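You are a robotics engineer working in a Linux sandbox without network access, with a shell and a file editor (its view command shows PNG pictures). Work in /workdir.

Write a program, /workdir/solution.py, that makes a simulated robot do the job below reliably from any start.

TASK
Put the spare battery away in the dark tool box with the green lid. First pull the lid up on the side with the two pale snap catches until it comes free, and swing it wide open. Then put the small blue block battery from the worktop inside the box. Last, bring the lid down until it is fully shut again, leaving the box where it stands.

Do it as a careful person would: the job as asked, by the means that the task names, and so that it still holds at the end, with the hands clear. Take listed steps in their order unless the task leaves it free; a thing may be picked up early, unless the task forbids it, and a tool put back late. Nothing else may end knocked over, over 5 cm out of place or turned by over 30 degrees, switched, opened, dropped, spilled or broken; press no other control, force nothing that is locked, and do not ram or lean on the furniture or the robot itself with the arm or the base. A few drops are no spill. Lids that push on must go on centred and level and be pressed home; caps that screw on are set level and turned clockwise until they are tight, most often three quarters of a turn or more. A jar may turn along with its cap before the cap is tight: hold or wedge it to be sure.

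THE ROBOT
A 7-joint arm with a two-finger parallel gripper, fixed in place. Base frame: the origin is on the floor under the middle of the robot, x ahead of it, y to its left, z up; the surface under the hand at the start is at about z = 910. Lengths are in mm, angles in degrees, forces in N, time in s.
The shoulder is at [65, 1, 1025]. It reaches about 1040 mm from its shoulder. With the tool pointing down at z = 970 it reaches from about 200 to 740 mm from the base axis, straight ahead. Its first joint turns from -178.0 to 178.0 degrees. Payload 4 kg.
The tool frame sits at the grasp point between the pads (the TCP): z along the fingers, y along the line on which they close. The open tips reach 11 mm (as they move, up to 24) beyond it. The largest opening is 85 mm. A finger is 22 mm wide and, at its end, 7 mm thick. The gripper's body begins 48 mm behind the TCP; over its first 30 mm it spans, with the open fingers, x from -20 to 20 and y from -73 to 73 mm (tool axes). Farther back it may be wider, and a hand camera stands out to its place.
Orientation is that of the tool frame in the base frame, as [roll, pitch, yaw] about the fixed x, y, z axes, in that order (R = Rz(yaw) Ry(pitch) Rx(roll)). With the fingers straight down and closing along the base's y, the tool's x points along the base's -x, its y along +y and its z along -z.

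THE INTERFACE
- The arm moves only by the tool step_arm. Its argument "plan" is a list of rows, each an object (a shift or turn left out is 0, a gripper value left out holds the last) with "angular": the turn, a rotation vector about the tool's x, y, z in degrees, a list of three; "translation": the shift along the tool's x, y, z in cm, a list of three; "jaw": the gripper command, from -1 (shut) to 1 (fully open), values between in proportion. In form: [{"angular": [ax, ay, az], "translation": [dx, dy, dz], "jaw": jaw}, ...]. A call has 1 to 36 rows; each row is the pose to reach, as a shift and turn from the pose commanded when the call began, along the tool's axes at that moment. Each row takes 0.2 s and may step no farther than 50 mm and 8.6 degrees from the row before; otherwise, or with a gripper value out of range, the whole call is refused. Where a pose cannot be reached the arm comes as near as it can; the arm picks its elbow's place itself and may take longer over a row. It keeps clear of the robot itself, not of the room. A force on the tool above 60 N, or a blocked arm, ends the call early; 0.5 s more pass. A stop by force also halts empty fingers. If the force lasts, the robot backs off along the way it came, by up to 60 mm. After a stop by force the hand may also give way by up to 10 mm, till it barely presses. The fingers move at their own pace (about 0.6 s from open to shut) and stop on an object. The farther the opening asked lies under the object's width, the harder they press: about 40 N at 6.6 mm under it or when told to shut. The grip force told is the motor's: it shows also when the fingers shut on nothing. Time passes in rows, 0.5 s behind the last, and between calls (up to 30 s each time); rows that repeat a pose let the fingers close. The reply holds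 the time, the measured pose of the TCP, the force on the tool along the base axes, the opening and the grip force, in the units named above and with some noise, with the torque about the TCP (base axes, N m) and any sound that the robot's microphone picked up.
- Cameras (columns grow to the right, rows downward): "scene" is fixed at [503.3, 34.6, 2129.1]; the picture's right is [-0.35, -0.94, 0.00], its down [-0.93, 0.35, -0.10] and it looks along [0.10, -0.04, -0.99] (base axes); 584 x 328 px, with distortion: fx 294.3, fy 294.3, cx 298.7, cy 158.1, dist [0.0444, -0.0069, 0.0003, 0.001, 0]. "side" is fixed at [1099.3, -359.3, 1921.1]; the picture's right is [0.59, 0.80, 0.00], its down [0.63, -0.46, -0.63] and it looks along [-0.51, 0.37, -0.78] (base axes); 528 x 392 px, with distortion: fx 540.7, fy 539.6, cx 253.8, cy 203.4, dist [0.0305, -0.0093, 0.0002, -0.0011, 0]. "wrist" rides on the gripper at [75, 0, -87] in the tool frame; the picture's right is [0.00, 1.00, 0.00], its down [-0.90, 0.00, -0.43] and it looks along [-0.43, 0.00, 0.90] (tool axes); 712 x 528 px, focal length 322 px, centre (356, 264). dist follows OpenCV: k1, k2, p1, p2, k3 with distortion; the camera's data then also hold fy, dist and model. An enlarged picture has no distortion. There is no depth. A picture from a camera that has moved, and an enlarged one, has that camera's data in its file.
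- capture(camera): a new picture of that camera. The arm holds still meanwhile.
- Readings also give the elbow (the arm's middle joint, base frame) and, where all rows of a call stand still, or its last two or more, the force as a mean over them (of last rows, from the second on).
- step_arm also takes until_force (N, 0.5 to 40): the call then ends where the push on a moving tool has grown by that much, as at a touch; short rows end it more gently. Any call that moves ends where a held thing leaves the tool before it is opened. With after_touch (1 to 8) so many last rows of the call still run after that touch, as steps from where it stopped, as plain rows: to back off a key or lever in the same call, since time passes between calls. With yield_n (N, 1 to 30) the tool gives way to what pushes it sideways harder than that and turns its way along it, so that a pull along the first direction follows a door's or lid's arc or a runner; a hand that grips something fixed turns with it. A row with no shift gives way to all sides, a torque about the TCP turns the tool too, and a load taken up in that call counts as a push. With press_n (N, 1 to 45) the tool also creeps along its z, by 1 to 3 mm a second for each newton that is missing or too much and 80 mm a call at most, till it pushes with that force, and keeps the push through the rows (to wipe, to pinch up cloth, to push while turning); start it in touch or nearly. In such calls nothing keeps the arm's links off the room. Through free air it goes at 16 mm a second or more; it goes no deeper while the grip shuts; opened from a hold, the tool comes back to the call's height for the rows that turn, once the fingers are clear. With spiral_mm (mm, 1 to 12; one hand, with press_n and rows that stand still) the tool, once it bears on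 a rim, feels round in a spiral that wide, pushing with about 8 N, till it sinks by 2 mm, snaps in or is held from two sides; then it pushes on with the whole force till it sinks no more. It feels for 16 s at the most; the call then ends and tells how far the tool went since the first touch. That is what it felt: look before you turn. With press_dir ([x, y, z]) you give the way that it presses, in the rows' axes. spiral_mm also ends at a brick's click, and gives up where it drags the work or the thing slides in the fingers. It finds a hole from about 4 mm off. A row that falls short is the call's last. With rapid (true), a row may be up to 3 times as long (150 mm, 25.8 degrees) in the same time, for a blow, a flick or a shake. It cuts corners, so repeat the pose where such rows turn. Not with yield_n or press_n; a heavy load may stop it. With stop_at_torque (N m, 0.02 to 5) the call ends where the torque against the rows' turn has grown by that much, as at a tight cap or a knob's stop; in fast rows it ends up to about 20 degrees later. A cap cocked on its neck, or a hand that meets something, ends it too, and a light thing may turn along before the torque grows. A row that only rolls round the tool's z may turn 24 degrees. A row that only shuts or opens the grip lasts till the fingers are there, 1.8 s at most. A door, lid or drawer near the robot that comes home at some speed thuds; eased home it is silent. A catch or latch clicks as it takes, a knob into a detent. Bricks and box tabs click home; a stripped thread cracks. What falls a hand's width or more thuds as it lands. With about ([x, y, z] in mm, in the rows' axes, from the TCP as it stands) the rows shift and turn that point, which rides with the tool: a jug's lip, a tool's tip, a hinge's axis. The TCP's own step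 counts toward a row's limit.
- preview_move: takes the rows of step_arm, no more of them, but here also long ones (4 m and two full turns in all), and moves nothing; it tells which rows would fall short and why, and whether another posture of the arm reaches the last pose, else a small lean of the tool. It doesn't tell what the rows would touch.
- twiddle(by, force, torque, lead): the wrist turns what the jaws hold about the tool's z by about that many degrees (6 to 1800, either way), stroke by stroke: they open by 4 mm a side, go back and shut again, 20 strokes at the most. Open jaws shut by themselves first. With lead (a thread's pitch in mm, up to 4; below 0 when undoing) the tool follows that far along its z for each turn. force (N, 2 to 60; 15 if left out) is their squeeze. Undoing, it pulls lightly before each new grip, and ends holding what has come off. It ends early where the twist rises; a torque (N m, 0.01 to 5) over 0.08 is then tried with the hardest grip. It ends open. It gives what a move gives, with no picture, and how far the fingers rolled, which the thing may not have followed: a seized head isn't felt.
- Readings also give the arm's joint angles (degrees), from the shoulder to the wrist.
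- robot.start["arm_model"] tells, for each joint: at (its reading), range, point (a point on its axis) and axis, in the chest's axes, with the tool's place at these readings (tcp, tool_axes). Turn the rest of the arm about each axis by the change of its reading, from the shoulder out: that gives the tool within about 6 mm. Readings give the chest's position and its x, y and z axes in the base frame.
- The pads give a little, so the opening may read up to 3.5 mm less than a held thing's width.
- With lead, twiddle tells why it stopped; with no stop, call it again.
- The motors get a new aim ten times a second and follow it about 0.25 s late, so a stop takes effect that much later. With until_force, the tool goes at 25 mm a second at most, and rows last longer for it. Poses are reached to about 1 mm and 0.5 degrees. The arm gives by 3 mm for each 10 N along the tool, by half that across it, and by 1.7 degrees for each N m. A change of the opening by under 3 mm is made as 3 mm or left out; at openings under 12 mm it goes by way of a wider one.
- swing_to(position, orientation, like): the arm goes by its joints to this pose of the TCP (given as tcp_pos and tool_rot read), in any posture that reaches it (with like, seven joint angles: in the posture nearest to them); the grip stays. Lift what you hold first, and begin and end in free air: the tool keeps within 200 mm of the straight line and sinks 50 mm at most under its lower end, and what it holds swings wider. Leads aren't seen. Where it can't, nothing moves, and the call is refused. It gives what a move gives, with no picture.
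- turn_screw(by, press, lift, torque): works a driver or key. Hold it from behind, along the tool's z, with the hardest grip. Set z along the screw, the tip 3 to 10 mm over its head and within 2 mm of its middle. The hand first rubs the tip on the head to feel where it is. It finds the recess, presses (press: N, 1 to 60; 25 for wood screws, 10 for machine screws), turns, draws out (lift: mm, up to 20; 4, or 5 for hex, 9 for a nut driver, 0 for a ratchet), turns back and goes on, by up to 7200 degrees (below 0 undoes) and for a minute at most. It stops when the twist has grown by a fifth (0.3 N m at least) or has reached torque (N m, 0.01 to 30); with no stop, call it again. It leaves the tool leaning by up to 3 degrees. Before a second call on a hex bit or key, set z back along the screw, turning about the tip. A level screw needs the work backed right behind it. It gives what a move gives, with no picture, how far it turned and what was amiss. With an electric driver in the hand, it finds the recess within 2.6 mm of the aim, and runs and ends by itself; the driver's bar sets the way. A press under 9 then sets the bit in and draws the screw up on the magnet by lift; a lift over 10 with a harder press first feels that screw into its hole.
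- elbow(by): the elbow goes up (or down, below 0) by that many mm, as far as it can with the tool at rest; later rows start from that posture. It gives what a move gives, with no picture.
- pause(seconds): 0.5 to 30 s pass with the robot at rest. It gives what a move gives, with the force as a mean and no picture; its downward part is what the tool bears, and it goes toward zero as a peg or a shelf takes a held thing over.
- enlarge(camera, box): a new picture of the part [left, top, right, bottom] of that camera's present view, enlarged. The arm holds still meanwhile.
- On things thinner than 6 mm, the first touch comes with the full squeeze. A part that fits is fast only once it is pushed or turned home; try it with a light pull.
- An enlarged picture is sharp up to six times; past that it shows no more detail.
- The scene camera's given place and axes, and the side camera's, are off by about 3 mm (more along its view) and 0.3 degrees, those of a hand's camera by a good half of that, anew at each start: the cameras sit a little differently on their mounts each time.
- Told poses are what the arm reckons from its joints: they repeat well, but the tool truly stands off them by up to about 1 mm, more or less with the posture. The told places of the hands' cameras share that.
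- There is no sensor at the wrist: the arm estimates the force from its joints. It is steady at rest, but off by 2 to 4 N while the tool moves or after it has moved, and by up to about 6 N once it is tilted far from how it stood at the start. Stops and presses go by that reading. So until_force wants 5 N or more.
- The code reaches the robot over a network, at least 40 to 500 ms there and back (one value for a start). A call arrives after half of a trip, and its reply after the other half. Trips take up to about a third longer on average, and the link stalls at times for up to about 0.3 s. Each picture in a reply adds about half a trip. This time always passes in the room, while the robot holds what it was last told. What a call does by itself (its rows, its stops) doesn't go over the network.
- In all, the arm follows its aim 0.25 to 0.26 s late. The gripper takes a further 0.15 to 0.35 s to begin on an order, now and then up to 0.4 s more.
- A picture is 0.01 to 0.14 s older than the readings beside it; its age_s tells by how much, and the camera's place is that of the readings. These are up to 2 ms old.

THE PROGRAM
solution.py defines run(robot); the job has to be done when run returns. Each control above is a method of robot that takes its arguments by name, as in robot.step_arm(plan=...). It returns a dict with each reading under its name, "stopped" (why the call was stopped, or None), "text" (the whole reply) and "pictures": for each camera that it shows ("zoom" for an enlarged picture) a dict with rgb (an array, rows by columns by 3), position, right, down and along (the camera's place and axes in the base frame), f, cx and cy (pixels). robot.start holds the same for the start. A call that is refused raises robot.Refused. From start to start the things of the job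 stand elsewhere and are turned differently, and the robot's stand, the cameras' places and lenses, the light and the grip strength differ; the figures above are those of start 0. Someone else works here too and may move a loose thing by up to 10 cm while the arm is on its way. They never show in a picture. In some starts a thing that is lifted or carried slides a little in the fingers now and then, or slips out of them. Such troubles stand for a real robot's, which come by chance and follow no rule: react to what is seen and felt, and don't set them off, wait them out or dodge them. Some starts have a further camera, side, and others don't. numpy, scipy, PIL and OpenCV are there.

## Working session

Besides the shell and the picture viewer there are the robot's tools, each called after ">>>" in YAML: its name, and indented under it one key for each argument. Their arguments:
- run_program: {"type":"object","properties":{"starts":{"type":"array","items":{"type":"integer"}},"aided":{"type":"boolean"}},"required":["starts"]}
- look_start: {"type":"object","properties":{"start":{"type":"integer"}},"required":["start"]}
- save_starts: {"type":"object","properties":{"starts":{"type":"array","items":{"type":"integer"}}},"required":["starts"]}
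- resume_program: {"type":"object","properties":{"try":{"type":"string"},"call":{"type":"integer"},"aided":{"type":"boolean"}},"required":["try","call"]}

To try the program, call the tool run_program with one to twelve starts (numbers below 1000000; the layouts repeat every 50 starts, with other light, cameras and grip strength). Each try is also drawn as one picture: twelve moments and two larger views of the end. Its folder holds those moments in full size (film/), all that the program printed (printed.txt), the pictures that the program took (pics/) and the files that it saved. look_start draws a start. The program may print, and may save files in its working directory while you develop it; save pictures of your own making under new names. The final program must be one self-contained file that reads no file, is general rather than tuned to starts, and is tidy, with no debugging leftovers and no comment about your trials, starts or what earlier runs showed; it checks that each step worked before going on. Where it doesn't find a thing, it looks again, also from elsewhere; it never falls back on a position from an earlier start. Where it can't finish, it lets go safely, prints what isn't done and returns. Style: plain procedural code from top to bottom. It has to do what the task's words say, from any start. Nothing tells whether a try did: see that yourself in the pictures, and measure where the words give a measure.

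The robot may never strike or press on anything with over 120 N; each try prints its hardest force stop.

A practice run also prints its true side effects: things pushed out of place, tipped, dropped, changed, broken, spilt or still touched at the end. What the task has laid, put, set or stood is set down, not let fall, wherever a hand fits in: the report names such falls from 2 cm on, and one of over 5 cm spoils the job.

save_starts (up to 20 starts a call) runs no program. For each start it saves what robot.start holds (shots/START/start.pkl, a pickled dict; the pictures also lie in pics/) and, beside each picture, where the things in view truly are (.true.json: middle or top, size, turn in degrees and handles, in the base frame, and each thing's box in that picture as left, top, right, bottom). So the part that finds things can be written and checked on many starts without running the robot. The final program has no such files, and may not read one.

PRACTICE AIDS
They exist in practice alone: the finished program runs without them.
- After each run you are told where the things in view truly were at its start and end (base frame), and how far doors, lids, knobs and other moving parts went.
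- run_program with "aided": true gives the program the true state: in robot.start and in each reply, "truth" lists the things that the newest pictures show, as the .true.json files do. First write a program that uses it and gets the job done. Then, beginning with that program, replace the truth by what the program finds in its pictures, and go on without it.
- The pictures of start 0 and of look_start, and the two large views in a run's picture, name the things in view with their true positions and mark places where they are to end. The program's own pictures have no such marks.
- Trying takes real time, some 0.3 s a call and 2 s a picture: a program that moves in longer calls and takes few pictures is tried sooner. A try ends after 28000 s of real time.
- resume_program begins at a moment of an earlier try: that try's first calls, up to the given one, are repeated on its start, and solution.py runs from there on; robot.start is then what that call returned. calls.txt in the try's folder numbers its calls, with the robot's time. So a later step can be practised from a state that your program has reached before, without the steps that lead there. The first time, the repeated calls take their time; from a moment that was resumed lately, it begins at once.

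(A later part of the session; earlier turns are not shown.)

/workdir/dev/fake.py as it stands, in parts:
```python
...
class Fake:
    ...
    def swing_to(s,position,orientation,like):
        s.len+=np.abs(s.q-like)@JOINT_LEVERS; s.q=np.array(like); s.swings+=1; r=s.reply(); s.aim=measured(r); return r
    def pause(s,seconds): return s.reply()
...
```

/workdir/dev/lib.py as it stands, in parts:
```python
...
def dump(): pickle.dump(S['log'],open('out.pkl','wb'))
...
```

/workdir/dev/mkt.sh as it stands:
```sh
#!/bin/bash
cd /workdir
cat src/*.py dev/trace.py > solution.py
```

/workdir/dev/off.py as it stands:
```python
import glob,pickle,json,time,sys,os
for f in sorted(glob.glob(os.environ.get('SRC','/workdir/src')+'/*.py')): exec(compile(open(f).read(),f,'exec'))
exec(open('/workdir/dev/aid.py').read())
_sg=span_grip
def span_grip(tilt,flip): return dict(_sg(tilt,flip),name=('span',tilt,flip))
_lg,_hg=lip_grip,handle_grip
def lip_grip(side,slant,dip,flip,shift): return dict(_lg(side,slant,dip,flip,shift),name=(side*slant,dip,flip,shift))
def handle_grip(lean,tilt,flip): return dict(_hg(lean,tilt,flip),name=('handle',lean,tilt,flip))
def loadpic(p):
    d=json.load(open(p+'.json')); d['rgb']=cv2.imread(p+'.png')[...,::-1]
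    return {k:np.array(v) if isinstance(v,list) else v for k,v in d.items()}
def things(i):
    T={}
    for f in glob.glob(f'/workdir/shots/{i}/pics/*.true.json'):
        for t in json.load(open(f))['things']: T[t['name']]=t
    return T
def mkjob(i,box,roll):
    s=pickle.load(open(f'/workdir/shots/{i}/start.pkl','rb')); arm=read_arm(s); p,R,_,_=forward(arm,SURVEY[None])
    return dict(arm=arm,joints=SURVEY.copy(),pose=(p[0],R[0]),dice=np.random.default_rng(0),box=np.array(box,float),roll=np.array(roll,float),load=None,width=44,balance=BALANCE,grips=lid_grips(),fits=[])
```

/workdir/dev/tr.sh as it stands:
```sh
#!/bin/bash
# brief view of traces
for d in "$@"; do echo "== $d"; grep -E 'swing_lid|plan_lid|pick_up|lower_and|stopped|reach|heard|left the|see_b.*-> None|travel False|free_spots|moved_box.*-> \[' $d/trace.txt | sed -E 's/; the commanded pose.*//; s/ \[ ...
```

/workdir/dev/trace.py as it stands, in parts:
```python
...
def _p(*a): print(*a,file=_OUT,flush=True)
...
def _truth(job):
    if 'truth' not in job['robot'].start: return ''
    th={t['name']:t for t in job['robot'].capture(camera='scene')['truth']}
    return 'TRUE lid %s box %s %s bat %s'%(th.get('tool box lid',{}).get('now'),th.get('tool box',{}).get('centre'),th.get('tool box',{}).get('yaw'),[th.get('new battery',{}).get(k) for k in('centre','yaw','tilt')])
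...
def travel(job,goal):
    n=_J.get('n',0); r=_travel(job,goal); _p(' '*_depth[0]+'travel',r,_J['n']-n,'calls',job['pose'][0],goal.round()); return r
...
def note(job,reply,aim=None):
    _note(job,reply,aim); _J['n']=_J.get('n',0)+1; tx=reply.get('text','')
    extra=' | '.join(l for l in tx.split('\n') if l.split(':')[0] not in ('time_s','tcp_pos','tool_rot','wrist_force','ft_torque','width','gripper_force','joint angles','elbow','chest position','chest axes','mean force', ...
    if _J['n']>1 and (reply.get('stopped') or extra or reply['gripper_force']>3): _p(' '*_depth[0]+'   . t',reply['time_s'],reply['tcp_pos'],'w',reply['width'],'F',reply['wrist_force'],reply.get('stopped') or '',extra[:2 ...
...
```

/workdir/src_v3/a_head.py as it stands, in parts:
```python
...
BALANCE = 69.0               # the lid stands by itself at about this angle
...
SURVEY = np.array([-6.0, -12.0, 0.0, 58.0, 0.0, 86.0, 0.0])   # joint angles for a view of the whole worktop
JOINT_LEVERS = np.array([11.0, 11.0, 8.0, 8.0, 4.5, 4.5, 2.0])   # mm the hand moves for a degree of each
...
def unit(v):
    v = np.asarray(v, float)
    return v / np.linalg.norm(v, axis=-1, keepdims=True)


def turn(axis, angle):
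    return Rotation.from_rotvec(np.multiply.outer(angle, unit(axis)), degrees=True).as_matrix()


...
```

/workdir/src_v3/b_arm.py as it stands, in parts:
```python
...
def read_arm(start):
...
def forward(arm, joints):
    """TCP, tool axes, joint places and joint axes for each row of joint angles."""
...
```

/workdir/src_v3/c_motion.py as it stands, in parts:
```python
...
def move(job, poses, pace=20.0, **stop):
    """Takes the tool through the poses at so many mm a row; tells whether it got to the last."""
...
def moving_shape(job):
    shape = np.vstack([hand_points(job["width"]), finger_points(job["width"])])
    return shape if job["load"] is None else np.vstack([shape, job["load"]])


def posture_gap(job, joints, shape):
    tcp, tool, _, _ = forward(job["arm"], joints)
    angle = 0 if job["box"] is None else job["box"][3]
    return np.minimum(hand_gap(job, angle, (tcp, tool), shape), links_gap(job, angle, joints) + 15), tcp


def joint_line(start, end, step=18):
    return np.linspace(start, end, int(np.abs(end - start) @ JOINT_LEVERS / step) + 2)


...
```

View /workdir/runs/043_start94/film.png

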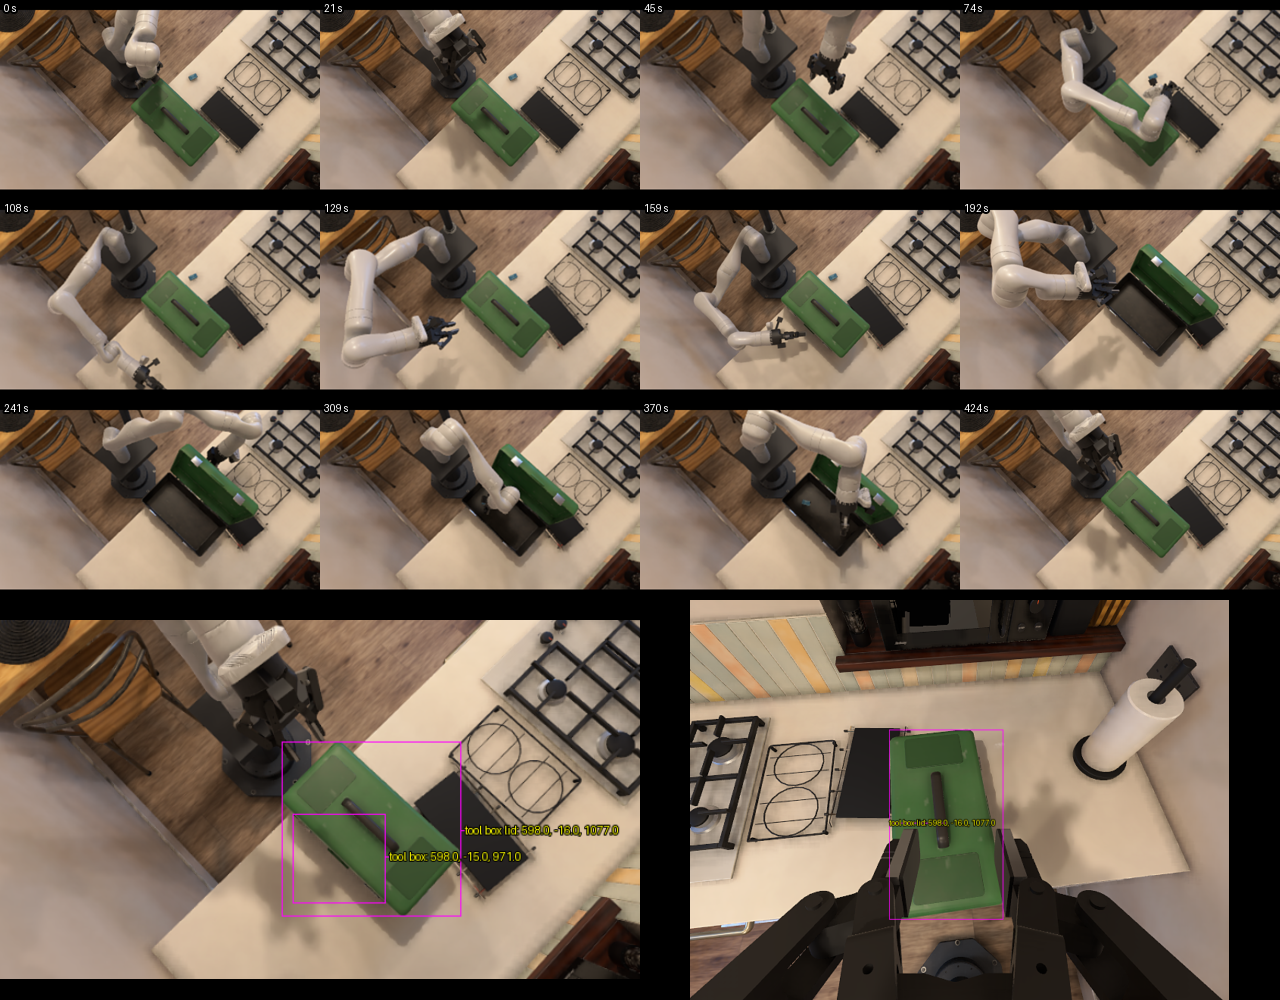

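```bash
cd /workdir && cp -r src src_v4 && cp solution.py solution_v4.py.bak; ls runs/043_start94/pics/*.png | xargs -n1 basename | tr '\n' ' '; echo; awk '{printf "%s:%s:%s ", $1,$2,substr($4,1,2)}' runs/043_start94/calls.txt; bash dev/mkt.sh
```

```text
000_scene.png 000_side.png 000_wrist.png 015_wrist.png 017_scene.png 023_wrist.png 030_wrist.png 036_wrist.png 040_wrist.png 042_scene.png 048_wrist.png 081_scene.png 088_wrist.png 092_wrist.png 110_scene.png 120_scene.png 128_wrist.png 130_scene.png 141_wrist.png 147_wrist.png 152_wrist.png 160_wrist.png 168_scene.png 172_wrist.png 178_wrist.png 195_scene.png 206_wrist.png 218_wrist.png 229_scene.png 241_scene.png 247_wrist.png 
1:2.0:st 2:4.6:sw 3:6.1:sw 4:7.5:sw 5:9.0:sw 6:11.0:sw 7:12.8:sw 8:14.6:sw 9:16.4:sw 10:18.1:sw 11:19.2:pa 12:19.4:ca 13:20.6:pa 14:20.8:ca 15:23.3:sw 16:25.4:sw 17:27.4:sw 18:28.6:pa 19:28.7:ca 20:30.8:sw 21:32.6:sw 22:34.5:sw 23:36.4:sw 24:37.5:pa 25:37.6:ca 26:39.8:sw 27:41.7:sw 28:43.5:sw 29:44.7:pa 30:44.8:ca 31:46.7:sw 32:47.9:pa 33:48.1:ca 34:49.4:pa 35:49.6:ca 36:51.6:sw 37:53.5:sw 38:55.4:sw 39:56.6:pa 40:56.7:ca 41:61.8:st 42:68.6:sw 43:70.4:sw 44:72.2:sw 45:74.1:sw 46:75.8:sw 47:77.2:sw 48:78.6:sw 49:81.7:sw 50:84.3:sw 51:85.6:sw 52:86.6:sw 53:87.8:sw 54:89.5:sw 55:100.8:sw 56:106.0:sw 57:108.0:sw 58:110.0:sw 59:112.0:sw 60:114.0:sw 61:116.8:sw 62:119.6:sw 63:120.7:pa 64:120.9:ca 65:123.0:sw 66:124.9:sw 67:126.7:sw 68:128.6:sw 69:129.7:pa 70:129.9:ca 71:131.8:sw 72:133.6:sw 73:134.7:pa 74:134.9:ca 75:136.6:st 76:140.3:sw 77:141.9:sw 78:143.5:sw 79:145.0:sw 80:146.7:sw 81:149.4:sw 82:151.6:sw 83:152.6:sw 84:154.0:sw 85:155.1:sw 86:156.6:sw 87:157.7:sw 88:158.9:pa 89:159.0:ca 90:161.2:st 91:163.0:st 92:164.9:st 93:172.0:st 94:174.2:st 95:175.7:st 96:177.3:st 97:178.5:pa 98:178.7:ca 99:182.3:sw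 100:184.0:sw 101:185.8:sw 102:187.6:sw 103:189.4:sw 104:190.6:pa 105:190.7:ca 106:192.3:pa 107:192.5:ca 108:196.2:sw 109:198.4:sw 110:200.3:sw 111:202.3:sw 112:203.8:sw 113:205.3:sw 114:207.5:sw 115:209.9:sw 116:211.1:pa 117:211.2:ca 118:213.8:sw 119:216.1:sw 120:218.5:sw 121:219.6:pa 122:219.8:ca 123:223.6:sw 124:227.2:sw 125:228.4:pa 126:228.5:ca 127:232.2:st 128:235.9:sw 129:238.8:sw 130:241.5:sw 131:244.1:sw 132:245.3:pa 133:245.4:ca 134:247.3:st 135:250.3:st 136:252.2:st 137:254.0:st 138:255.7:st 139:256.9:pa 140:257.0:ca 141:261.1:sw 142:265.0:sw 143:266.2:pa 144:266.3:ca 145:270.4:st 146:274.9:sw 147:279.0:sw 148:280.1:pa 149:280.3:ca 150:282.1:st 151:285.2:st 152:287.0:st 153:291.1:st 154:295.8:sw 155:297.3:sw 156:299.4:sw 157:300.9:sw 158:302.9:sw 159:305.8:st 160:309.1:st 161:310.8:st 162:314.5:st 163:315.6:pa 164:315.8:ca 165:320.1:sw 166:322.2:sw 167:324.3:sw 168:326.4:sw 169:328.2:sw 170:329.9:sw 171:331.4:sw 172:332.9:sw 173:334.1:pa 174:334.2:ca 175:337.8:sw 176:339.4:sw 177:341.1:sw 178:343.1:sw 179:345.0:sw 180:346.9:sw 181:349.0:sw 182:350.5:sw 183:352.7:sw 184:353.9:pa 185:354.1:ca 186:356.0:st 187:361.4:sw 188:364.1:sw 189:366.8:sw 190:369.5:sw 191:372.2:sw 192:375.2:sw 193:378.1:sw 194:379.3:pa 195:379.4:ca 196:381.4:st 197:383.2:st 198:385.1:st 199:392.2:st 200:394.4:st 201:396.6:st 202:398.0:st 203:399.7:st 204:401.3:st 205:402.6:pa 206:402.8:ca 207:404.6:sw 208:406.4:sw 209:408.1:sw 210:409.9:sw 211:411.0:pa 212:411.1:ca 213:413.0:st 214:413.9:st 215:415.5:sw 216:417.0:sw 217:418.6:sw 218:420.1:sw 219:421.7:sw 220:423.8:sw 
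```

```bash
cd /workdir && cat > dev/trace2.py <<'E'

_swing=swing
def swing(job,joints):
    before=job['joints'].copy(); r=_swing(job,joints); rp=job['reply']
    _p('      swing',r,before.round(),'->',joints.round(),'got',job['joints'].round(),'F',rp['wrist_force'],rp.get('stopped') or '',_truth(job)[:60])
    return r
E
cat src/*.py dev/trace.py dev/trace2.py > solution.py
```

```text
(no output)
```

>>> run_program:
  starts: [94,95]
  aided: true

```text
start 94: the program ran to its end; ended at 391 s after 309 calls; force stops 0; side effects: none; picture: runs/044_start94/film.png
truly, at the start (base frame, mm): tool box lid middle [591.0, -76.0, 1077.0], turned to -0.0 degrees (shut 0.0, open 105.0); new battery middle [494.0, 181.0, 918.0], turned 71.0 degrees; tool box middle [591.0, -75.0, 971.0], turned 1.0 degrees
truly, at the end (base frame, mm): tool box lid middle [592.0, -78.0, 1077.0], turned to -0.0 degrees (shut 0.0, open 105.0); new battery middle [487.0, -95.0, 922.0], turned 31.0 degrees; tool box middle [592.0, -77.0, 971.0], turned 1.0 degrees
truly, parts that move: tool box lid turns from 0 (shut) to 105 (open) degrees: -0 at the start, -0 to 105 on the way, -0 at the end; microwave time dial turns from 0 (shut) to 300 (open) degrees: 0 at the start, 0 to 0 on the way, 0 at the end; microwave start button slides from 0 (shut) to 2 (open) mm: -0 at the start, -0 to -0 on the way, -0 at the end; microwave stop button slides from 0 (shut) to 2 (open) mm: -0 at the start, -0 to -0 on the way, -0 at the end
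Done: the battery is in the tool box and the lid is shut.

start 95: the program ran to its end; ended at 514 s after 422 calls; force stops 0; side effects: none; picture: runs/044_start95/film.png
truly, at the start (base frame, mm): tool box lid middle [606.0, -242.0, 1077.0], turned to -0.0 degrees (shut 0.0, open 105.0); new battery middle [566.0, -41.0, 918.0], turned -25.0 degrees; tool box middle [606.0, -241.0, 971.0], turned 17.0 degrees; roasting trivet middle [745.0, 150.0, 922.0], turned -90.0 degrees; wire trivet middle [720.0, 400.0, 921.0], turned -90.0 degrees
truly, at the end (base frame, mm): tool box lid middle [626.0, -220.0, 1077.0], turned to -0.0 degrees (shut 0.0, open 105.0); new battery middle [646.0, -212.0, 922.0], turned 20.0 degrees; tool box middle [626.0, -219.0, 971.0], turned 20.0 degrees
truly, parts that move: tool box lid turns from 0 (shut) to 105 (open) degrees: -0 at the start, -0 to 105 on the way, -0 at the end; microwave door turns from 0 (shut) to 95 (open) degrees: 0 at the start, 0 to 0 on the way, 0 at the end; microwave time dial turns from 0 (shut) to 300 (open) degrees: 0 at the start, 0 to 0 on the way, 0 at the end; microwave stop button slides from 0 (shut) to 2 (open) mm: -0 at the start, -0 to -0 on the way, -0 at the end; microwave start button slides from 0 (shut) to 2 (open) mm: -0 at the start, -0 to -0 on the way, -0 at the end; cutlery drawer slides from 0 (shut) to 430 (open) mm: 0 at the start, 0 to 0 on the way, 0 at the end
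The lid did not follow the hand all the way.
The lid did not follow the hand all the way.
Done: the battery is in the tool box and the lid is shut.
```

```bash
cd /workdir && cat > solution.py <<'E'
def run(robot):
    s = robot.start
    print(s["time_s"], s["joint angles"], s["tcp_pos"], s["tool_rot"], s["elbow"], s["wrist_force"], s.get("stopped"))
    print(s.get("text", "")[-300:].replace("\n", " | "))
E
W=170 bash dev/tr.sh runs/044_start95; grep -vE '^ +swing ' runs/044_start95/trace.txt | grep -E -A14 'plan_lid' | grep -E '\. t|swing_lid|plan_lid|hand_angle' | cut -c1-200
```

```text
== runs/044_start95
 plan (-72, 42, 1, -35) 103) 
 . t 74.2 [600.1, -340.6, 1138.9] w 0 F [-0.7, -1.2, -1.3] stopped in row 7: SLIP
 swing_lid -> False box [ 607.5 -237. 197.3 23.2] TRUE lid -0 box [614, -232] 19
 plan (-72, 42, -1, -35) 103) 
 . t 123.2 [564, -198.2, 1255.5] w 0 F [1.7, -3.1, 1.3] stopped in row 23: SLIP
 . t 125 [564, -198, 1255.4] w 38 F [-1, -1.6, 0.4] heard: click
 swing_lid -> False box [ 615.2 -228.2 199.2 70.6] TRUE lid -0 box [624, -223] 20
 moved_box  -> [ 623.3 -218.4 199.5 4.2] 
 plan (-72, 35, 1, -35) 103) 
 swing_lid -> True box [ 624.6 -219.4 200. 103. ] TRUE lid 105 box [626, -220] 20
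pick_up -> False [[566, -41, 918], -25, 0]
pick_up -> False [[566, -41, 918], -25, 0]
 see_battery ( <pic>) -> None 
pick_up -> False [[566, -41, 918], -25, 0]
pick_up -> True [[514, -16, 974], -25, 0]
lower_and_release -> True [[646, -212, 922], 20, 0]
 plan (-72, 35, 1, -35) -0.7) 
 . t 478.3 [630.1, -348.3, 1048.6] w 15.6 F [-5.2, -4.2, 4.8] heard: click
 swing_lid -> True box [ 628.7 -218.5 199.7 0. ] TRUE lid -0 box [626, -219] 20
 plan_lid ( 103.0) -> ((-72, 42, 1, -35.0) [ -70.3   76.4 -106.2   37.9   47.    90.2  137.4] 103.0) [1.7s] 
     . t 70.6 [606.4, -367.8, 1050.8] w 17.2 F [-1.6, -6.3, -0.6]  
     . t 72.4 [606.6, -364.8, 1067.7] w 12.8 F [-3.4, -3.5, -5.7]  
     . t 74.2 [600.1, -340.6, 1138.9] w 0.0 F [-0.7, -1.2, -1.3] stopped in row 7: the held thing left the tool; the commanded pose is now the measured one heard: click | stopped in row 7: the held th
  hand_angle ( (-72, 42, 1, -35.0)) -> 23.2 [0.0s] 
 swing_lid  -> False [2.5s] box [ 607.5 -237.   197.3   23.2] TRUE lid -0.0 box [614.0, -232.0, 971.0] 19.0 bat [[566.0, -41.0, 918.0], -25.0, 0]
 plan_lid ( 103.0) -> ((-72, 42, -1, -35.0) [-68.1  73.3 -94.8  34.2  36.1  89.5 -37.5] 103.0) [1.8s] 
     . t 116.3 [618.8, -358.5, 1050.8] w 17.6 F [-2.3, -4.8, 0.7]  
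     . t 118.1 [618.0, -356.2, 1067.6] w 13.2 F [-2.5, -4.2, -5.7]  
     . t 123.2 [564.0, -198.2, 1255.5] w 0.0 F [1.7, -3.1, 1.3] stopped in row 23: the held thing left the tool; the commanded pose is now the measured one stopped in row 23: the held thing left the t
  hand_angle ( (-72, 42, -1, -35.0)) -> 70.6 [0.0s] 
     . t 125.0 [564.0, -198.0, 1255.4] w 38.0 F [-1.0, -1.6, 0.4]  heard: click
 swing_lid  -> False [1.4s] box [ 615.2 -228.2  199.2   70.6] TRUE lid -0.0 box [624.0, -223.0, 971.0] 20.0 bat [[566.0, -41.0, 918.0], -25.0, 0]
 plan_lid ( 103.0) -> ((-72, 35, 1, -35.0) [ -70.4   79.4 -107.1   40.3   43.4   85.6  141.6] 103.0) [1.5s] 
     . t 167.5 [628.3, -350.0, 1049.1] w 14.8 F [-1.7, -6.0, -1.2]  
     . t 169.4 [627.1, -348.4, 1066.6] w 14.4 F [-1.7, -5.0, -4.5]  
     . t 176.4 [532.7, -89.3, 1258.1] w 13.6 F [-6.9, -1.8, 3.4]  
     . t 178.7 [526.3, -70.5, 1253.2] w 13.2 F [-3.4, -3.2, 1.6]  
  hand_angle ( (-72, 35, 1, -35.0)) -> 103.0 [0.0s] 
 swing_lid  -> True [2.1s] box [ 624.6 -219.4  200.   103. ] TRUE lid 105.0 box [626.0, -220.0, 971.0] 20.0 bat [[566.0, -41.0, 918.0], -25.0, 0]
 plan_lid ( -0.7) -> ((-72, 35, 1, -35.0) [-31.2 -17.6 -29.4 125.7 122.1  16.   58. ] -0.7) [1.9s] 
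     . t 464.2 [530.8, -64.3, 1251.4] w 17.2 F [-1.8, -4.1, -1.2]  
     . t 466.0 [536.2, -80.2, 1256.9] w 16.8 F [0.0, 0.6, 0.3]  
     . t 476.0 [629.7, -346.5, 1063.2] w 16.0 F [-6.2, -3.4, -1.3]  
     . t 478.3 [630.1, -348.3, 1048.6] w 15.6 F [-5.2, -4.2, 4.8]  heard: click
  hand_angle ( (-72, 35, 1, -35.0)) -> -0.7 [0.0s] 
 swing_lid  -> True [2.4s] box [ 628.7 -218.5  199.7    0. ] TRUE lid -0.0 box [626.0, -219.0, 971.0] 20.0 bat [[646.0, -212.0, 922.0], 20.0, 0]
```

>>> resume_program:
  try: "043_start94"
  call: 48

```text
start 94: the program ran to its end; ended at 79 s after 0 calls; force stops 0; side effects: none; picture: runs/045_start94/film.png
truly, at the start (base frame, mm): tool box lid middle [591.0, -76.0, 1077.0], turned to -0.0 degrees (shut 0.0, open 105.0); new battery middle [494.0, 181.0, 918.0], turned 71.0 degrees; tool box middle [591.0, -75.0, 971.0], turned 1.0 degrees
truly, at the end (base frame, mm): tool box lid middle [591.0, -76.0, 1077.0], turned to -0.0 degrees (shut 0.0, open 105.0); new battery middle [494.0, 181.0, 918.0], turned 71.0 degrees; tool box middle [591.0, -75.0, 971.0], turned 1.0 degrees; kitchen roll middle [780.0, -510.0, 1042.0], turned -90.0 degrees; roasting trivet middle [795.0, 150.0, 922.0], turned -90.0 degrees
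truly, parts that move: tool box lid turns from 0 (shut) to 105 (open) degrees: -0 at the start, -0 to -0 on the way, -0 at the end; cutlery drawer slides from 0 (shut) to 430 (open) mm: 0 at the start, 0 to 0 on the way, 0 at the end; utensil drawer slides from 0 (shut) to 430 (open) mm: 0 at the start, 0 to 0 on the way, 0 at the end
78.6 [-66.4, 71.7, -102.0, 49.6, 12.7, 92.7, 154.6] [581.7, -159.2, 1178.9] [109.2, -4.1, 160.5] [207.2, -370.0, 1163.0] [0.5, 0.9, 0.7] None
-4.1, 160.5] | wrist_force: [0.5, 0.9, 0.7] | ft_torque: [0.09, 0.3, 0.2] | width: 23.5 | gripper_force: 0.0 | joint angles: [-66.4, 71.7, -102.0, 49.6, 12.7, 92.7, 154.6] | elbow: [207.2, -370.0, 1163.0] | chest position: [-0.0, -0.0, 1024.7] | chest axes: [[1.0, -0.0001, 0.0], [0.0001, 1.0, 0.0], [0.0, 0.0, 1.0]]
```

```bash
cd /workdir && cat > solution.py <<'E'
def run(robot):
    s = robot.start
    print(s["time_s"], s["joint angles"], s["tcp_pos"], s["tool_rot"], s["wrist_force"], s.get("stopped"))
E
```

```text
(no output)
```

>>> resume_program:
  try: "043_start94"
  call: 49

```text
start 94: the program ran to its end; ended at 82 s after 0 calls; force stops 0; side effects: none; picture: runs/046_start94/film.png
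truly, at the start (base frame, mm): tool box lid middle [591.0, -76.0, 1077.0], turned to -0.0 degrees (shut 0.0, open 105.0); new battery middle [494.0, 181.0, 918.0], turned 71.0 degrees; tool box middle [591.0, -75.0, 971.0], turned 1.0 degrees
truly, at the end (base frame, mm): tool box lid middle [591.0, -76.0, 1077.0], turned to -0.0 degrees (shut 0.0, open 105.0); new battery middle [494.0, 181.0, 918.0], turned 71.0 degrees; tool box middle [591.0, -75.0, 971.0], turned 1.0 degrees; kitchen roll middle [780.0, -510.0, 1042.0], turned -90.0 degrees; kitchen roll holder middle [780.0, -510.0, 1075.0], turned -90.0 degrees
truly, parts that move: tool box lid turns from 0 (shut) to 105 (open) degrees: -0 at the start, -0 to -0 on the way, -0 at the end
81.7 [-72.7, 71.5, -73.5, 54.9, -18.1, 78.6, 169.8] [626.5, -231.5, 1121.9] [96.9, -11.0, 146.5] [-0.4, 0.8, 0.6] None
```

>>> resume_program:
  try: "043_start94"
  call: 50

```text
start 94: the program ran to its end; ended at 84 s after 0 calls; force stops 0; side effects: none; picture: runs/047_start94/film.png
truly, at the start (base frame, mm): tool box lid middle [591.0, -76.0, 1077.0], turned to -0.0 degrees (shut 0.0, open 105.0); new battery middle [494.0, 181.0, 918.0], turned 71.0 degrees; tool box middle [591.0, -75.0, 971.0], turned 1.0 degrees
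truly, at the end (base frame, mm): tool box lid middle [591.0, -76.0, 1077.0], turned to -0.0 degrees (shut 0.0, open 105.0); new battery middle [494.0, 181.0, 918.0], turned 71.0 degrees; tool box middle [591.0, -75.0, 971.0], turned 1.0 degrees; kitchen roll middle [780.0, -510.0, 1042.0], turned -90.0 degrees; kitchen roll holder middle [780.0, -510.0, 1075.0], turned -90.0 degrees
truly, parts that move: tool box lid turns from 0 (shut) to 105 (open) degrees: -0 at the start, -0 to -0 on the way, -0 at the end
84.3 [-76.4, 81.4, -90.6, 59.8, 3.8, 76.0, 171.3] [605.3, -232.1, 1076.6] [99.4, -1.3, 148.4] [1.2, -0.4, 0.0] None
```

>>> resume_program:
  try: "043_start94"
  call: 54

```text
start 94: the program ran to its end; ended at 90 s after 0 calls; force stops 0; side effects: none; picture: runs/048_start94/film.png
truly, at the start (base frame, mm): tool box lid middle [591.0, -76.0, 1077.0], turned to -0.0 degrees (shut 0.0, open 105.0); new battery middle [494.0, 181.0, 918.0], turned 71.0 degrees; tool box middle [591.0, -75.0, 971.0], turned 1.0 degrees
truly, at the end (base frame, mm): tool box lid middle [591.0, -76.0, 1077.0], turned to -0.0 degrees (shut 0.0, open 105.0); new battery middle [494.0, 181.0, 918.0], turned 71.0 degrees; tool box middle [591.0, -75.0, 971.0], turned 1.0 degrees; kitchen roll middle [780.0, -510.0, 1042.0], turned -90.0 degrees; kitchen roll holder middle [780.0, -510.0, 1075.0], turned -90.0 degrees; roasting trivet middle [795.0, 150.0, 922.0], turned -90.0 degrees
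truly, parts that move: tool box lid turns from 0 (shut) to 105 (open) degrees: -0 at the start, -0 to -0 on the way, -0 at the end
89.5 [-84.2, 93.4, -98.9, 76.3, 12.0, 59.6, 158.7] [593.9, -227.4, 1047.1] [91.7, -11.3, 140.2] [-0.8, -0.3, -1.1] None
```

>>> resume_program:
  try: "043_start94"
  call: 55

```text
start 94: the program ran to its end; ended at 99 s after 0 calls; force stops 0; side effects: tool box was pushed out of place; picture: runs/049_start94/film.png
truly, at the start (base frame, mm): tool box lid middle [591.0, -76.0, 1077.0], turned to -0.0 degrees (shut 0.0, open 105.0); new battery middle [494.0, 181.0, 918.0], turned 71.0 degrees; tool box middle [591.0, -75.0, 971.0], turned 1.0 degrees
truly, at the end (base frame, mm): tool box lid middle [611.0, 9.0, 1077.0], turned to -0.0 degrees (shut 0.0, open 105.0); new battery middle [494.0, 181.0, 918.0], turned 71.0 degrees; tool box middle [611.0, 10.0, 971.0], turned -8.0 degrees; kitchen roll middle [780.0, -510.0, 1042.0], turned -90.0 degrees; kitchen roll holder middle [780.0, -510.0, 1075.0], turned -90.0 degrees
truly, parts that move: tool box lid turns from 0 (shut) to 105 (open) degrees: -0 at the start, -0 to -0 on the way, -0 at the end
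98.9 [-64.3, 59.4, -19.7, 77.0, 109.6, -88.1, 45.4] [604.6, -235.5, 1037.4] [88.7, 2.8, 138.2] [-2.0, -1.6, -0.3] None
```

>>> resume_program:
  try: "043_start94"
  call: 56

```text
start 94: the program ran to its end; ended at 103 s after 0 calls; force stops 0; side effects: tool box was pushed out of place; picture: runs/050_start94/film.png
truly, at the start (base frame, mm): tool box lid middle [591.0, -76.0, 1077.0], turned to -0.0 degrees (shut 0.0, open 105.0); new battery middle [494.0, 181.0, 918.0], turned 71.0 degrees; tool box middle [591.0, -75.0, 971.0], turned 1.0 degrees
truly, at the end (base frame, mm): tool box lid middle [611.0, 9.0, 1077.0], turned to -0.0 degrees (shut 0.0, open 105.0); new battery middle [494.0, 181.0, 918.0], turned 71.0 degrees; tool box middle [611.0, 10.0, 971.0], turned -8.0 degrees; kitchen roll middle [780.0, -510.0, 1042.0], turned -90.0 degrees; kitchen roll holder middle [780.0, -510.0, 1075.0], turned -90.0 degrees; microwave time dial middle [1121.0, -320.0, 1163.0], turned to 0.0 degrees (shut 0.0, open 300.0)
truly, parts that move: tool box lid turns from 0 (shut) to 105 (open) degrees: -0 at the start, -0 to -0 on the way, -0 at the end; microwave time dial turns from 0 (shut) to 300 (open) degrees: 0 at the start, 0 to 0 on the way, 0 at the end
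103.3 [-65.8, 64.1, -36.1, 76.8, 97.2, -67.1, 58.5] [708.8, -270.2, 1079.1] [79.6, 9.9, 119.0] [-1.1, -0.7, -2.4] None
```

>>> resume_program:
  try: "043_start94"
  call: 53

```text
start 94: the program ran to its end; ended at 88 s after 0 calls; force stops 0; side effects: none; picture: runs/051_start94/film.png
truly, at the start (base frame, mm): tool box lid middle [591.0, -76.0, 1077.0], turned to -0.0 degrees (shut 0.0, open 105.0); new battery middle [494.0, 181.0, 918.0], turned 71.0 degrees; tool box middle [591.0, -75.0, 971.0], turned 1.0 degrees
truly, at the end (base frame, mm): tool box lid middle [591.0, -76.0, 1077.0], turned to -0.0 degrees (shut 0.0, open 105.0); new battery middle [494.0, 181.0, 918.0], turned 71.0 degrees; tool box middle [591.0, -75.0, 971.0], turned 1.0 degrees; kitchen roll middle [780.0, -510.0, 1042.0], turned -90.0 degrees; kitchen roll holder middle [780.0, -510.0, 1075.0], turned -90.0 degrees; roasting trivet middle [795.0, 150.0, 922.0], turned -90.0 degrees
truly, parts that move: tool box lid turns from 0 (shut) to 105 (open) degrees: -0 at the start, -0 to -0 on the way, -0 at the end
87.8 [-82.8, 93.8, -100.2, 72.5, 13.4, 66.0, 163.7] [584.8, -228.6, 1042.5] [92.6, -5.8, 143.9] [-0.3, -0.5, 0.1] None
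```

```bash
cd /workdir && cat > dev/sw.py <<'E'
import re,sys,numpy as np
np.set_printoptions(precision=0,suppress=True,linewidth=200)
def swings(d):
    for l in open(d+'/trace.txt'):
        m=re.match(r' +swing (\w+) \[(.*?)\] -> \[(.*?)\] got \[(.*?)\]',l)
        if m: yield m[1]=='True',*(np.array(m[k].split(),float) for k in (2,3,4))
if __name__=='__main__':
  for d in sys.argv[1:]:
    S=list(swings(d)); print(d,len(S))
    for k,(ok,a,b,g) in enumerate(S):
        if np.abs(b-g).max()>4: print(k,ok,a,b,g-b)
E
python3 dev/sw.py runs/044_start94 runs/044_start95; python3 - <<'E'
import pickle
s=pickle.load(open('/workdir/shots/44/start.pkl','rb')); print(s['arm_model']['range']); print(s['arm_model']['point'])
E
```

```text
runs/044_start94 110
32 False [ -83.   88. -106.   61.   32.   86.  120.] [ -81.   99. -117.   70.   38.   77.  135.] [ -3. -21.  40.   0. -43.  -7.  29.]
34 True [-83.  86. -89.  69.   5.  68. 160.] [ -83.   95. -100.   70.   14.   66.  157.] [ -1.  -5.   9.   0. -11.  -1.   7.]
35 False [-84.  90. -91.  70.   3.  65. 164.] [ -81.  102. -112.   74.   28.   67.  154.] [ -3. -10.  19.   0. -23.  -4.  16.]
36 False [-84.  92. -93.  74.   5.  63. 170.] [ -85.  102. -110.   75.   24.   64.  158.] [ -2. -12.  20.   0. -25.  -2.  17.]
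37 False [-87.  90. -90.  75.  -1.  62. 175.] [ -85.   99. -110.   76.   20.   63.  161.] [  -1.  -24.   41.    0.  130. -130. -144.]
40 True [-83.  81. -87.  82. 112. -29.  68.] [-82.  86. -99.  85.  97.  -8.  92.] [-1. -5.  8.  0. -7. -7.  1.]
41 False [-83.  81. -91.  85.  90. -15.  93.] [ -81.   94. -107.   83.   78.   17.  112.] [ -1. -24.  37.   0.  25. -36. -52.]
42 True [-82.  70. -70.  83. 103. -19.  60.] [-81.  79. -85.  84.  87.   3.  75.] [ 0. -1.  1.  0.  5. -1. -5.]
46 False [ -80.  101. -115.   81.   50.   52.  131.] [ -79.  109. -125.   79.   41.   68.  150.] [ -6. -15.  28.  -1. -32.  -9.  23.]
60 False [ -75.   93. -111.   69.   44.   66.  145.] [ -81.  107. -120.   79.   37.   66.  153.] [  -3.  -31.   52.   -1.  115. -130. -133.]
63 True [-82.  86. -88.  84. 104. -24.  60.] [-82.  90. -98.  86.  79.  -5.  80.] [  0.  -5.   8.   0.   4.  -7. -10.]
66 False [ -81.  101. -112.   81.   49.   41.  130.] [ -81.  107. -120.   79.   37.   66.  153.] [ -5. -13.  23.  -1. -27.  -7.  19.]
68 False [ -84.  102. -108.   77.   23.   62.  171.] [ -81.  107. -120.   79.   37.   66.  153.] [ -3.  -7.  14.   0. -16.  -6.  11.]
69 True [ -84.  100. -106.   79.   21.   60.  164.] [ -85.  104. -113.   79.   26.   62.  151.] [-1. -4.  8.  0. -9. -2.  7.]
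70 False [ -86.  100. -105.   79.   17.   60.  158.] [ -81.  107. -120.   79.   37.   66.  153.] [ -3.  -8.  14.  -1. -16.  -5.  11.]
71 True [ -84.   99. -106.   78.   21.   61.  164.] [ -83.  102. -112.   77.   23.   60.  154.] [-1. -3.  5. -1. -6. -1.  5.]
72 False [ -84.   99. -107.   76.   17.   59.  159.] [ -81.  107. -120.   79.   37.   66.  153.] [ -3.  -7.  14.   0. -16.  -6.  11.]
74 True [ -84.  101. -112.   80.   30.   61.  166.] [ -81.  107. -120.   79.   37.   66.  153.] [ -2.  -5.  10.   0. -11.  -4.   8.]
81 True [-29.  28. -70.  46.   2. 101.  -4.] [-16.  31. -68.  49.  13.  96. -42.] [ 0. -1.  5.  0. -4. -1.  2.]
82 True [-16.  30. -63.  49.   9.  95. -40.] [ -3.  34. -62.  51.  20.  90. -78.] [ 1. -2.  5.  1. -4.  0.  2.]
83 True [ -2.  32. -57.  52.  16.  90. -76.] [   4.   37.  -56.   55.   27.   95. -120.] [ 1. -1.  5.  0. -3. -1.  2.]
84 True [   5.   36.  -51.   55.   24.   94. -118.] [  10.   40.  -50.   58.   35.  100. -162.] [ 2. -1.  5.  1. -4. -2.  2.]
107 True [-41.   6. -42.  51.   7.  96.  45.] [-30.   0. -29.  54.   5.  93.  30.] [-11.   1. -11.  -1.   0.   0.   0.]
runs/044_start95 139
3 True [-1. -4. -2. 53. 13. 93. 33.] [  8.   5.  -0.  48.  25. 101.  66.] [-5.  0. -6.  1.  1. -1.  0.]
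15 True [ -45.   67. -108.   29.   36.   86.  138.] [ -62.   69. -116.   34.   61.   84.  129.] [ 0. -1.  5.  0. -5. -1.  1.]
20 True [-106.   56. -108.   53.   20.   90.   70.] [-114.   54. -112.   54.   15.   97.   46.] [-2. -3.  7.  0. -6. -1.  4.]
27 True [-74.  54. -81.  35.  26.  94. -37.] [-68.  73. -95.  34.  36.  90. -37.] [ 0. -1.  5.  0. -4. -1.  1.]
71 True [  15.    9.   -9.  122.   74.   35. -115.] [   7.    6.  -12.  133.   83.   31. -114.] [ 5.  0.  5.  0.  0. -1.  0.]
98 True [ 19.   8.  -4. 122.  63.  37. -95.] [  14.    6.   -6.  133.   82.   31. -115.] [ 5.  0.  5.  0. -1.  0.  0.]
100 True [ 11.  11.  -4. 128.  90.  20. -95.] [  5.  13.  -3. 120. 104.  -2. -98.] [-1.  0. -2.  0. -5.  0.  5.]
106 True [-42.  16.  11.  95. 129. -59. -78.] [-51.  16.   9.  98. 127. -67. -78.] [ 3.  0.  5.  0. -1. -2.  0.]
109 True [-29.   8.  -2.  97.  91. -36. -62.] [-24.   4. -14.  97.  74. -19. -55.] [ 5. -1.  5.  0.  1.  0. -1.]
110 True [-19.   3.  -9.  97.  75. -19. -56.] [-15.  -0. -23.  97.  57.  -3. -47.] [ 5. -1.  6.  0.  2.  0. -2.]
127 True [-25. -12. -27. 114. 109.  20.  48.] [-31. -18. -29. 126. 122.  16.  58.] [ 5.  1.  4.  0. -3.  1.  4.]
136 True [-23.   9.  38.  48. -38. 107. -18.] [-18.   2.  26.  51. -25. 100. -12.] [ 5.  0.  5.  0. -1.  1.  1.]
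[[-175.0, 175.0], [-126.0, 126.0], [-175.0, 175.0], [2.0, 145.0], [-175.0, 175.0], [-117.0, 117.0], [-175.0, 175.0]]
[[60.0, 0.0, -128.4], [55.7, 3.2, 0.0], [136.0, 121.2, 154.7], [226.5, 236.5, 305.7], [325.4, 66.9, 376.2], [373.2, -19.7, 413.9], [373.3, -19.8, 246.4]]
```

```bash
cd /workdir && cat > dev/sw2.py <<'E'
exec(open('/workdir/dev/off.py').read())
sys.path.insert(0,'/workdir/dev'); from sw import swings
rows=[]
for d in sys.argv[1:]:
    i=int(d.split('start')[1])%50
    arm=read_arm(pickle.load(open(f'/workdir/shots/{i}/start.pkl','rb')))
    for ok,a,b,g in swings(d):
        p,R,pl,ax=forward(arm,np.array([a,b,g]))
        sh,el,wr=pl[:,1],pl[:,3],pl[:,5]
        out=unit(wr-sh); side=unit(np.cross(Z,out)); up=np.cross(out,side)
        sw=np.degrees(np.arctan2(((el-sh)*side).sum(1),((el-sh)*up).sum(1)))
        rows.append([el[1,2]-sh[1,2],el[2,2]-el[1,2],sw[1],sw[2]-sw[1],np.linalg.norm(el[2]-el[1]),b[1],b[2],b[3]])
rows=np.array(rows)
for lo in range(-150,450,40):
    r=rows[(rows[:,0]>=lo)&(rows[:,0]<lo+40)]
    if len(r): print(lo,len(r),'elbow miss med/max',np.median(r[:,4]).round(),r[:,4].max().round(),'dz',np.median(r[:,1]).round(),'swivel',np.median(r[:,2]).round(),'d',np.median(r[:,3]).round(1),np.abs(r[:,3]).max().round(1))
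E
python3 dev/sw2.py runs/044_start94 runs/044_start95
```

```text
-150 7 elbow miss med/max 62.0 226.0 dz 58.0 swivel -124.0 d 15.7 59.5
-110 8 elbow miss med/max 17.0 89.0 dz 15.0 swivel -116.0 d 3.9 23.0
-70 5 elbow miss med/max 37.0 175.0 dz 37.0 swivel -108.0 d 10.2 46.9
-30 3 elbow miss med/max 37.0 175.0 dz 37.0 swivel -107.0 d 9.4 43.6
10 5 elbow miss med/max 7.0 37.0 dz 7.0 swivel -96.0 d 1.4 9.4
50 8 elbow miss med/max 9.0 15.0 dz 7.0 swivel -87.0 d 2.0 2.9
90 3 elbow miss med/max 7.0 10.0 dz 7.0 swivel -98.0 d 2.2 5.0
130 2 elbow miss med/max 8.0 8.0 dz 7.0 swivel -109.0 d 4.7 5.2
170 8 elbow miss med/max 0.0 15.0 dz 0.0 swivel -92.0 d 1.1 4.3
210 4 elbow miss med/max 4.0 16.0 dz 3.0 swivel -85.0 d 2.9 4.9
250 5 elbow miss med/max 7.0 25.0 dz 6.0 swivel -74.0 d 2.8 8.4
290 12 elbow miss med/max 7.0 12.0 dz 4.0 swivel -66.0 d 1.8 4.2
330 47 elbow miss med/max 4.0 15.0 dz 0.0 swivel -22.0 d 0.0 4.7
370 70 elbow miss med/max 3.0 15.0 dz -0.0 swivel -7.0 d 0.2 4.8
410 62 elbow miss med/max 2.0 8.0 dz -0.0 swivel -1.0 d 0.2 2.4
```

```bash
cd /workdir && ls runs/*/trace.txt | wc -l; grep -h "travel" runs/0{2,3,4}*/trace.txt | wc -l;  grep "travel False" runs/0{2,3,4}*/trace.txt | sed 's/runs.//; s/.trace.txt: */ /' | cut -c1-130 | tail -50; grep -h "travel True" runs/0{3,4}*/trace.txt | awk '$3>=11' | wc -l
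```

```text
57
1018
021_start7 travel False 5 calls [ 560.  -244.  1057.9] [-23.  35.  -1.  56. -18.  65.  39.]
023_start11 travel False 2 calls [537.6 134.8 989.9] [-10.  26.   1.  65.   1.  74.  -5.]
023_start17 travel False 2 calls [543.9 292.1 990.6] [-20.  39.   1.  43. -12.  88.  50.]
023_start25 travel False 6 calls [ 543.6  181.  1006.3] [ -1.  23.  25.  77. -22.  54.  25.]
024_start3 travel False 8 calls [ 301.3   64.6 1364.2] [ 85.  56. 169.  71. -36. 111. -73.]
024_start5 travel False 1 calls [534.4 152.3 984.8] [ -5.  28.   2.  64.   5.  74. -22.]
026_start79 travel False 11 calls [ 349.7 -213.4 1356.7] [ 83. -52.  38.  54.  33. 112.  93.]
032_start68 travel False 3 calls [ 594.   146.2 1017.6] [-25.  35.  -3.  57. -16.  66.  39.]
035_start164 travel False 1 calls [483.8 194.4 985. ] [   5.   32.   25.   60.   -1.  100. -125.]
035_start168 travel False 2 calls [ 623.4   97.3 1015.6] [-23.  33.   5.  60. -22.  66.  44.]
035_start168 travel False 6 calls [ 671.7  182.4 1176.4] [-20.  45.   2.  32. -10.  90.  33.]
042_start40 travel False 13 calls [ 107.4  -60.1 1181.7] [ -4. -90.  16. 121.   6.  77.  17.]
042_start40 travel False 7 calls [ 118.5 -136.4 1284. ] [  1. -56.  33.  93.  -3.  95.  30.]
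044_start94 travel False 24 calls [ 584.5 -221.8 1040. ] [ -79.  109. -125.   79.   41.   68.  150.]
16
```

```bash
cd /workdir && cat > dev/e7.py <<'E'

import pickle
def run(robot):
    job = {"robot": robot, "arm": read_arm(robot.start), "dice": np.random.default_rng(int(robot.start['joint angles'][0]*10)%1000), "grips": [],
           "roll": None, "box": None, "fits": [], "battery": None, "load": None, "click": False, "balance": BALANCE}
    note(job, robot.start)
    place, axes = job["pose"]
    move(job, [(place + 60 * Z, turn(Y, -8) @ axes), (place + 170 * Z, turn(Y, -35) @ axes)], 30)
    travel(job,SURVEY)
    LOG=[]; dice=job['dice']; rng=job['arm']['range']; shape=moving_shape(job)
    while len(LOG)<700:
        cand=job['joints']+dice.normal(0,1,(200,7))*(14,14,22,14,30,25,30)
        if dice.uniform()<0.15: cand=job['joints']+0.25*(SURVEY-job['joints'])+dice.normal(0,5,(200,7))
        cand=cand.clip(*(rng+(4,-4)).T); cand[:,3]=cand[:,3].clip(15)
        tcp=forward(job['arm'],cand)[0]
        ok=(posture_gap(job,cand,shape)[0]>30)&(tcp[:,0]>0)&(np.abs(cand-job['joints'])@JOINT_LEVERS<900)&(np.abs(cand[:,0])<130)
        cand=[c for c in cand[ok][:10] if posture_gap(job,joint_line(job['joints'],c),shape)[0].min()>min(25,posture_gap(job,job['joints'][None],shape)[0][0]-3)]
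        if not cand:
            if dice.uniform()<0.2: travel(job,SURVEY)
            continue
        q=cand[0]; a=job['joints'].copy(); ra=job['reply']['joint angles']
        tcp,tool,_,_=forward(job['arm'],q[None])
        t0=robot.pause(seconds=0.5)['time_s'] if False else job['reply']['time_s']
        try:
            r=robot.swing_to(position=tcp[0].tolist(),orientation=Rotation.from_matrix(tool[0]).as_euler('xyz',degrees=True).tolist(),like=q.tolist())
            note(job,r); LOG.append(dict(a=a,q=q,got=job['joints'].copy(),raw=r['joint angles'],dt=r['time_s']-t0,stopped=r['stopped'],text=r['text'][-200:]))
        except robot.Refused as e:
            LOG.append(dict(a=a,q=q,got=None,text=str(e)))
        pickle.dump((job['arm'],LOG),open('out.pkl','wb'))
E
cat src/*.py dev/e7.py > solution.py
```

```text
(no output)
```

>>> run_program:
  starts: [44,19]
  aided: true

```text
start 44: the program ran to its end; ended at 1772 s after 708 calls; force stops 0; side effects: none; picture: runs/052_start44/film.png
truly, at the start (base frame, mm): tool box lid middle [591.0, -76.0, 1077.0], turned to -0.0 degrees (shut 0.0, open 105.0); new battery middle [494.0, 181.0, 918.0], turned 71.0 degrees; tool box middle [591.0, -75.0, 971.0], turned 1.0 degrees
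truly, at the end (base frame, mm): tool box lid middle [591.0, -76.0, 1077.0], turned to -0.0 degrees (shut 0.0, open 105.0); new battery middle [494.0, 181.0, 918.0], turned 71.0 degrees; tool box middle [591.0, -75.0, 971.0], turned 1.0 degrees
truly, parts that move: tool box lid turns from 0 (shut) to 105 (open) degrees: -0 at the start, -0 to -0 on the way, -0 at the end; microwave door turns from 0 (shut) to 95 (open) degrees: 0 at the start, 0 to 0 on the way, 0 at the end; microwave time dial turns from 0 (shut) to 300 (open) degrees: 0 at the start, 0 to 0 on the way, 0 at the end; microwave stop button slides from 0 (shut) to 2 (open) mm: -0 at the start, -0 to -0 on the way, -0 at the end; microwave start button slides from 0 (shut) to 2 (open) mm: -0 at the start, -0 to -0 on the way, -0 at the end

start 19: the program ran to its end; ended at 1903 s after 718 calls; force stops 0; side effects: none; picture: runs/052_start19/film.png
truly, at the start (base frame, mm): tool box lid middle [642.0, 22.0, 1077.0], turned to -0.0 degrees (shut 0.0, open 105.0); new battery middle [445.0, 217.0, 918.0], turned -93.0 degrees; tool box middle [642.0, 23.0, 971.0], turned -1.0 degrees; roasting trivet middle [695.0, 250.0, 922.0], turned -90.0 degrees
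truly, at the end (base frame, mm): tool box lid middle [642.0, 22.0, 1077.0], turned to -0.0 degrees (shut 0.0, open 105.0); new battery middle [445.0, 217.0, 918.0], turned -93.0 degrees; tool box middle [642.0, 23.0, 971.0], turned -1.0 degrees
truly, parts that move: tool box lid turns from 0 (shut) to 105 (open) degrees: -0 at the start, -0 to -0 on the way, -0 at the end; microwave time dial turns from 0 (shut) to 300 (open) degrees: 0 at the start, 0 to 0 on the way, 0 at the end; microwave door turns from 0 (shut) to 95 (open) degrees: 0 at the start, 0 to 0 on the way, 0 at the end; microwave stop button slides from 0 (shut) to 2 (open) mm: -0 at the start, -0 to -0 on the way, -0 at the end; microwave start button slides from 0 (shut) to 2 (open) mm: -0 at the start, -0 to -0 on the way, -0 at the end; pepper mill head turns from 0 (shut) to 360 (open) degrees: -0 at the start, -0 to -0 on the way, -0 at the end
```

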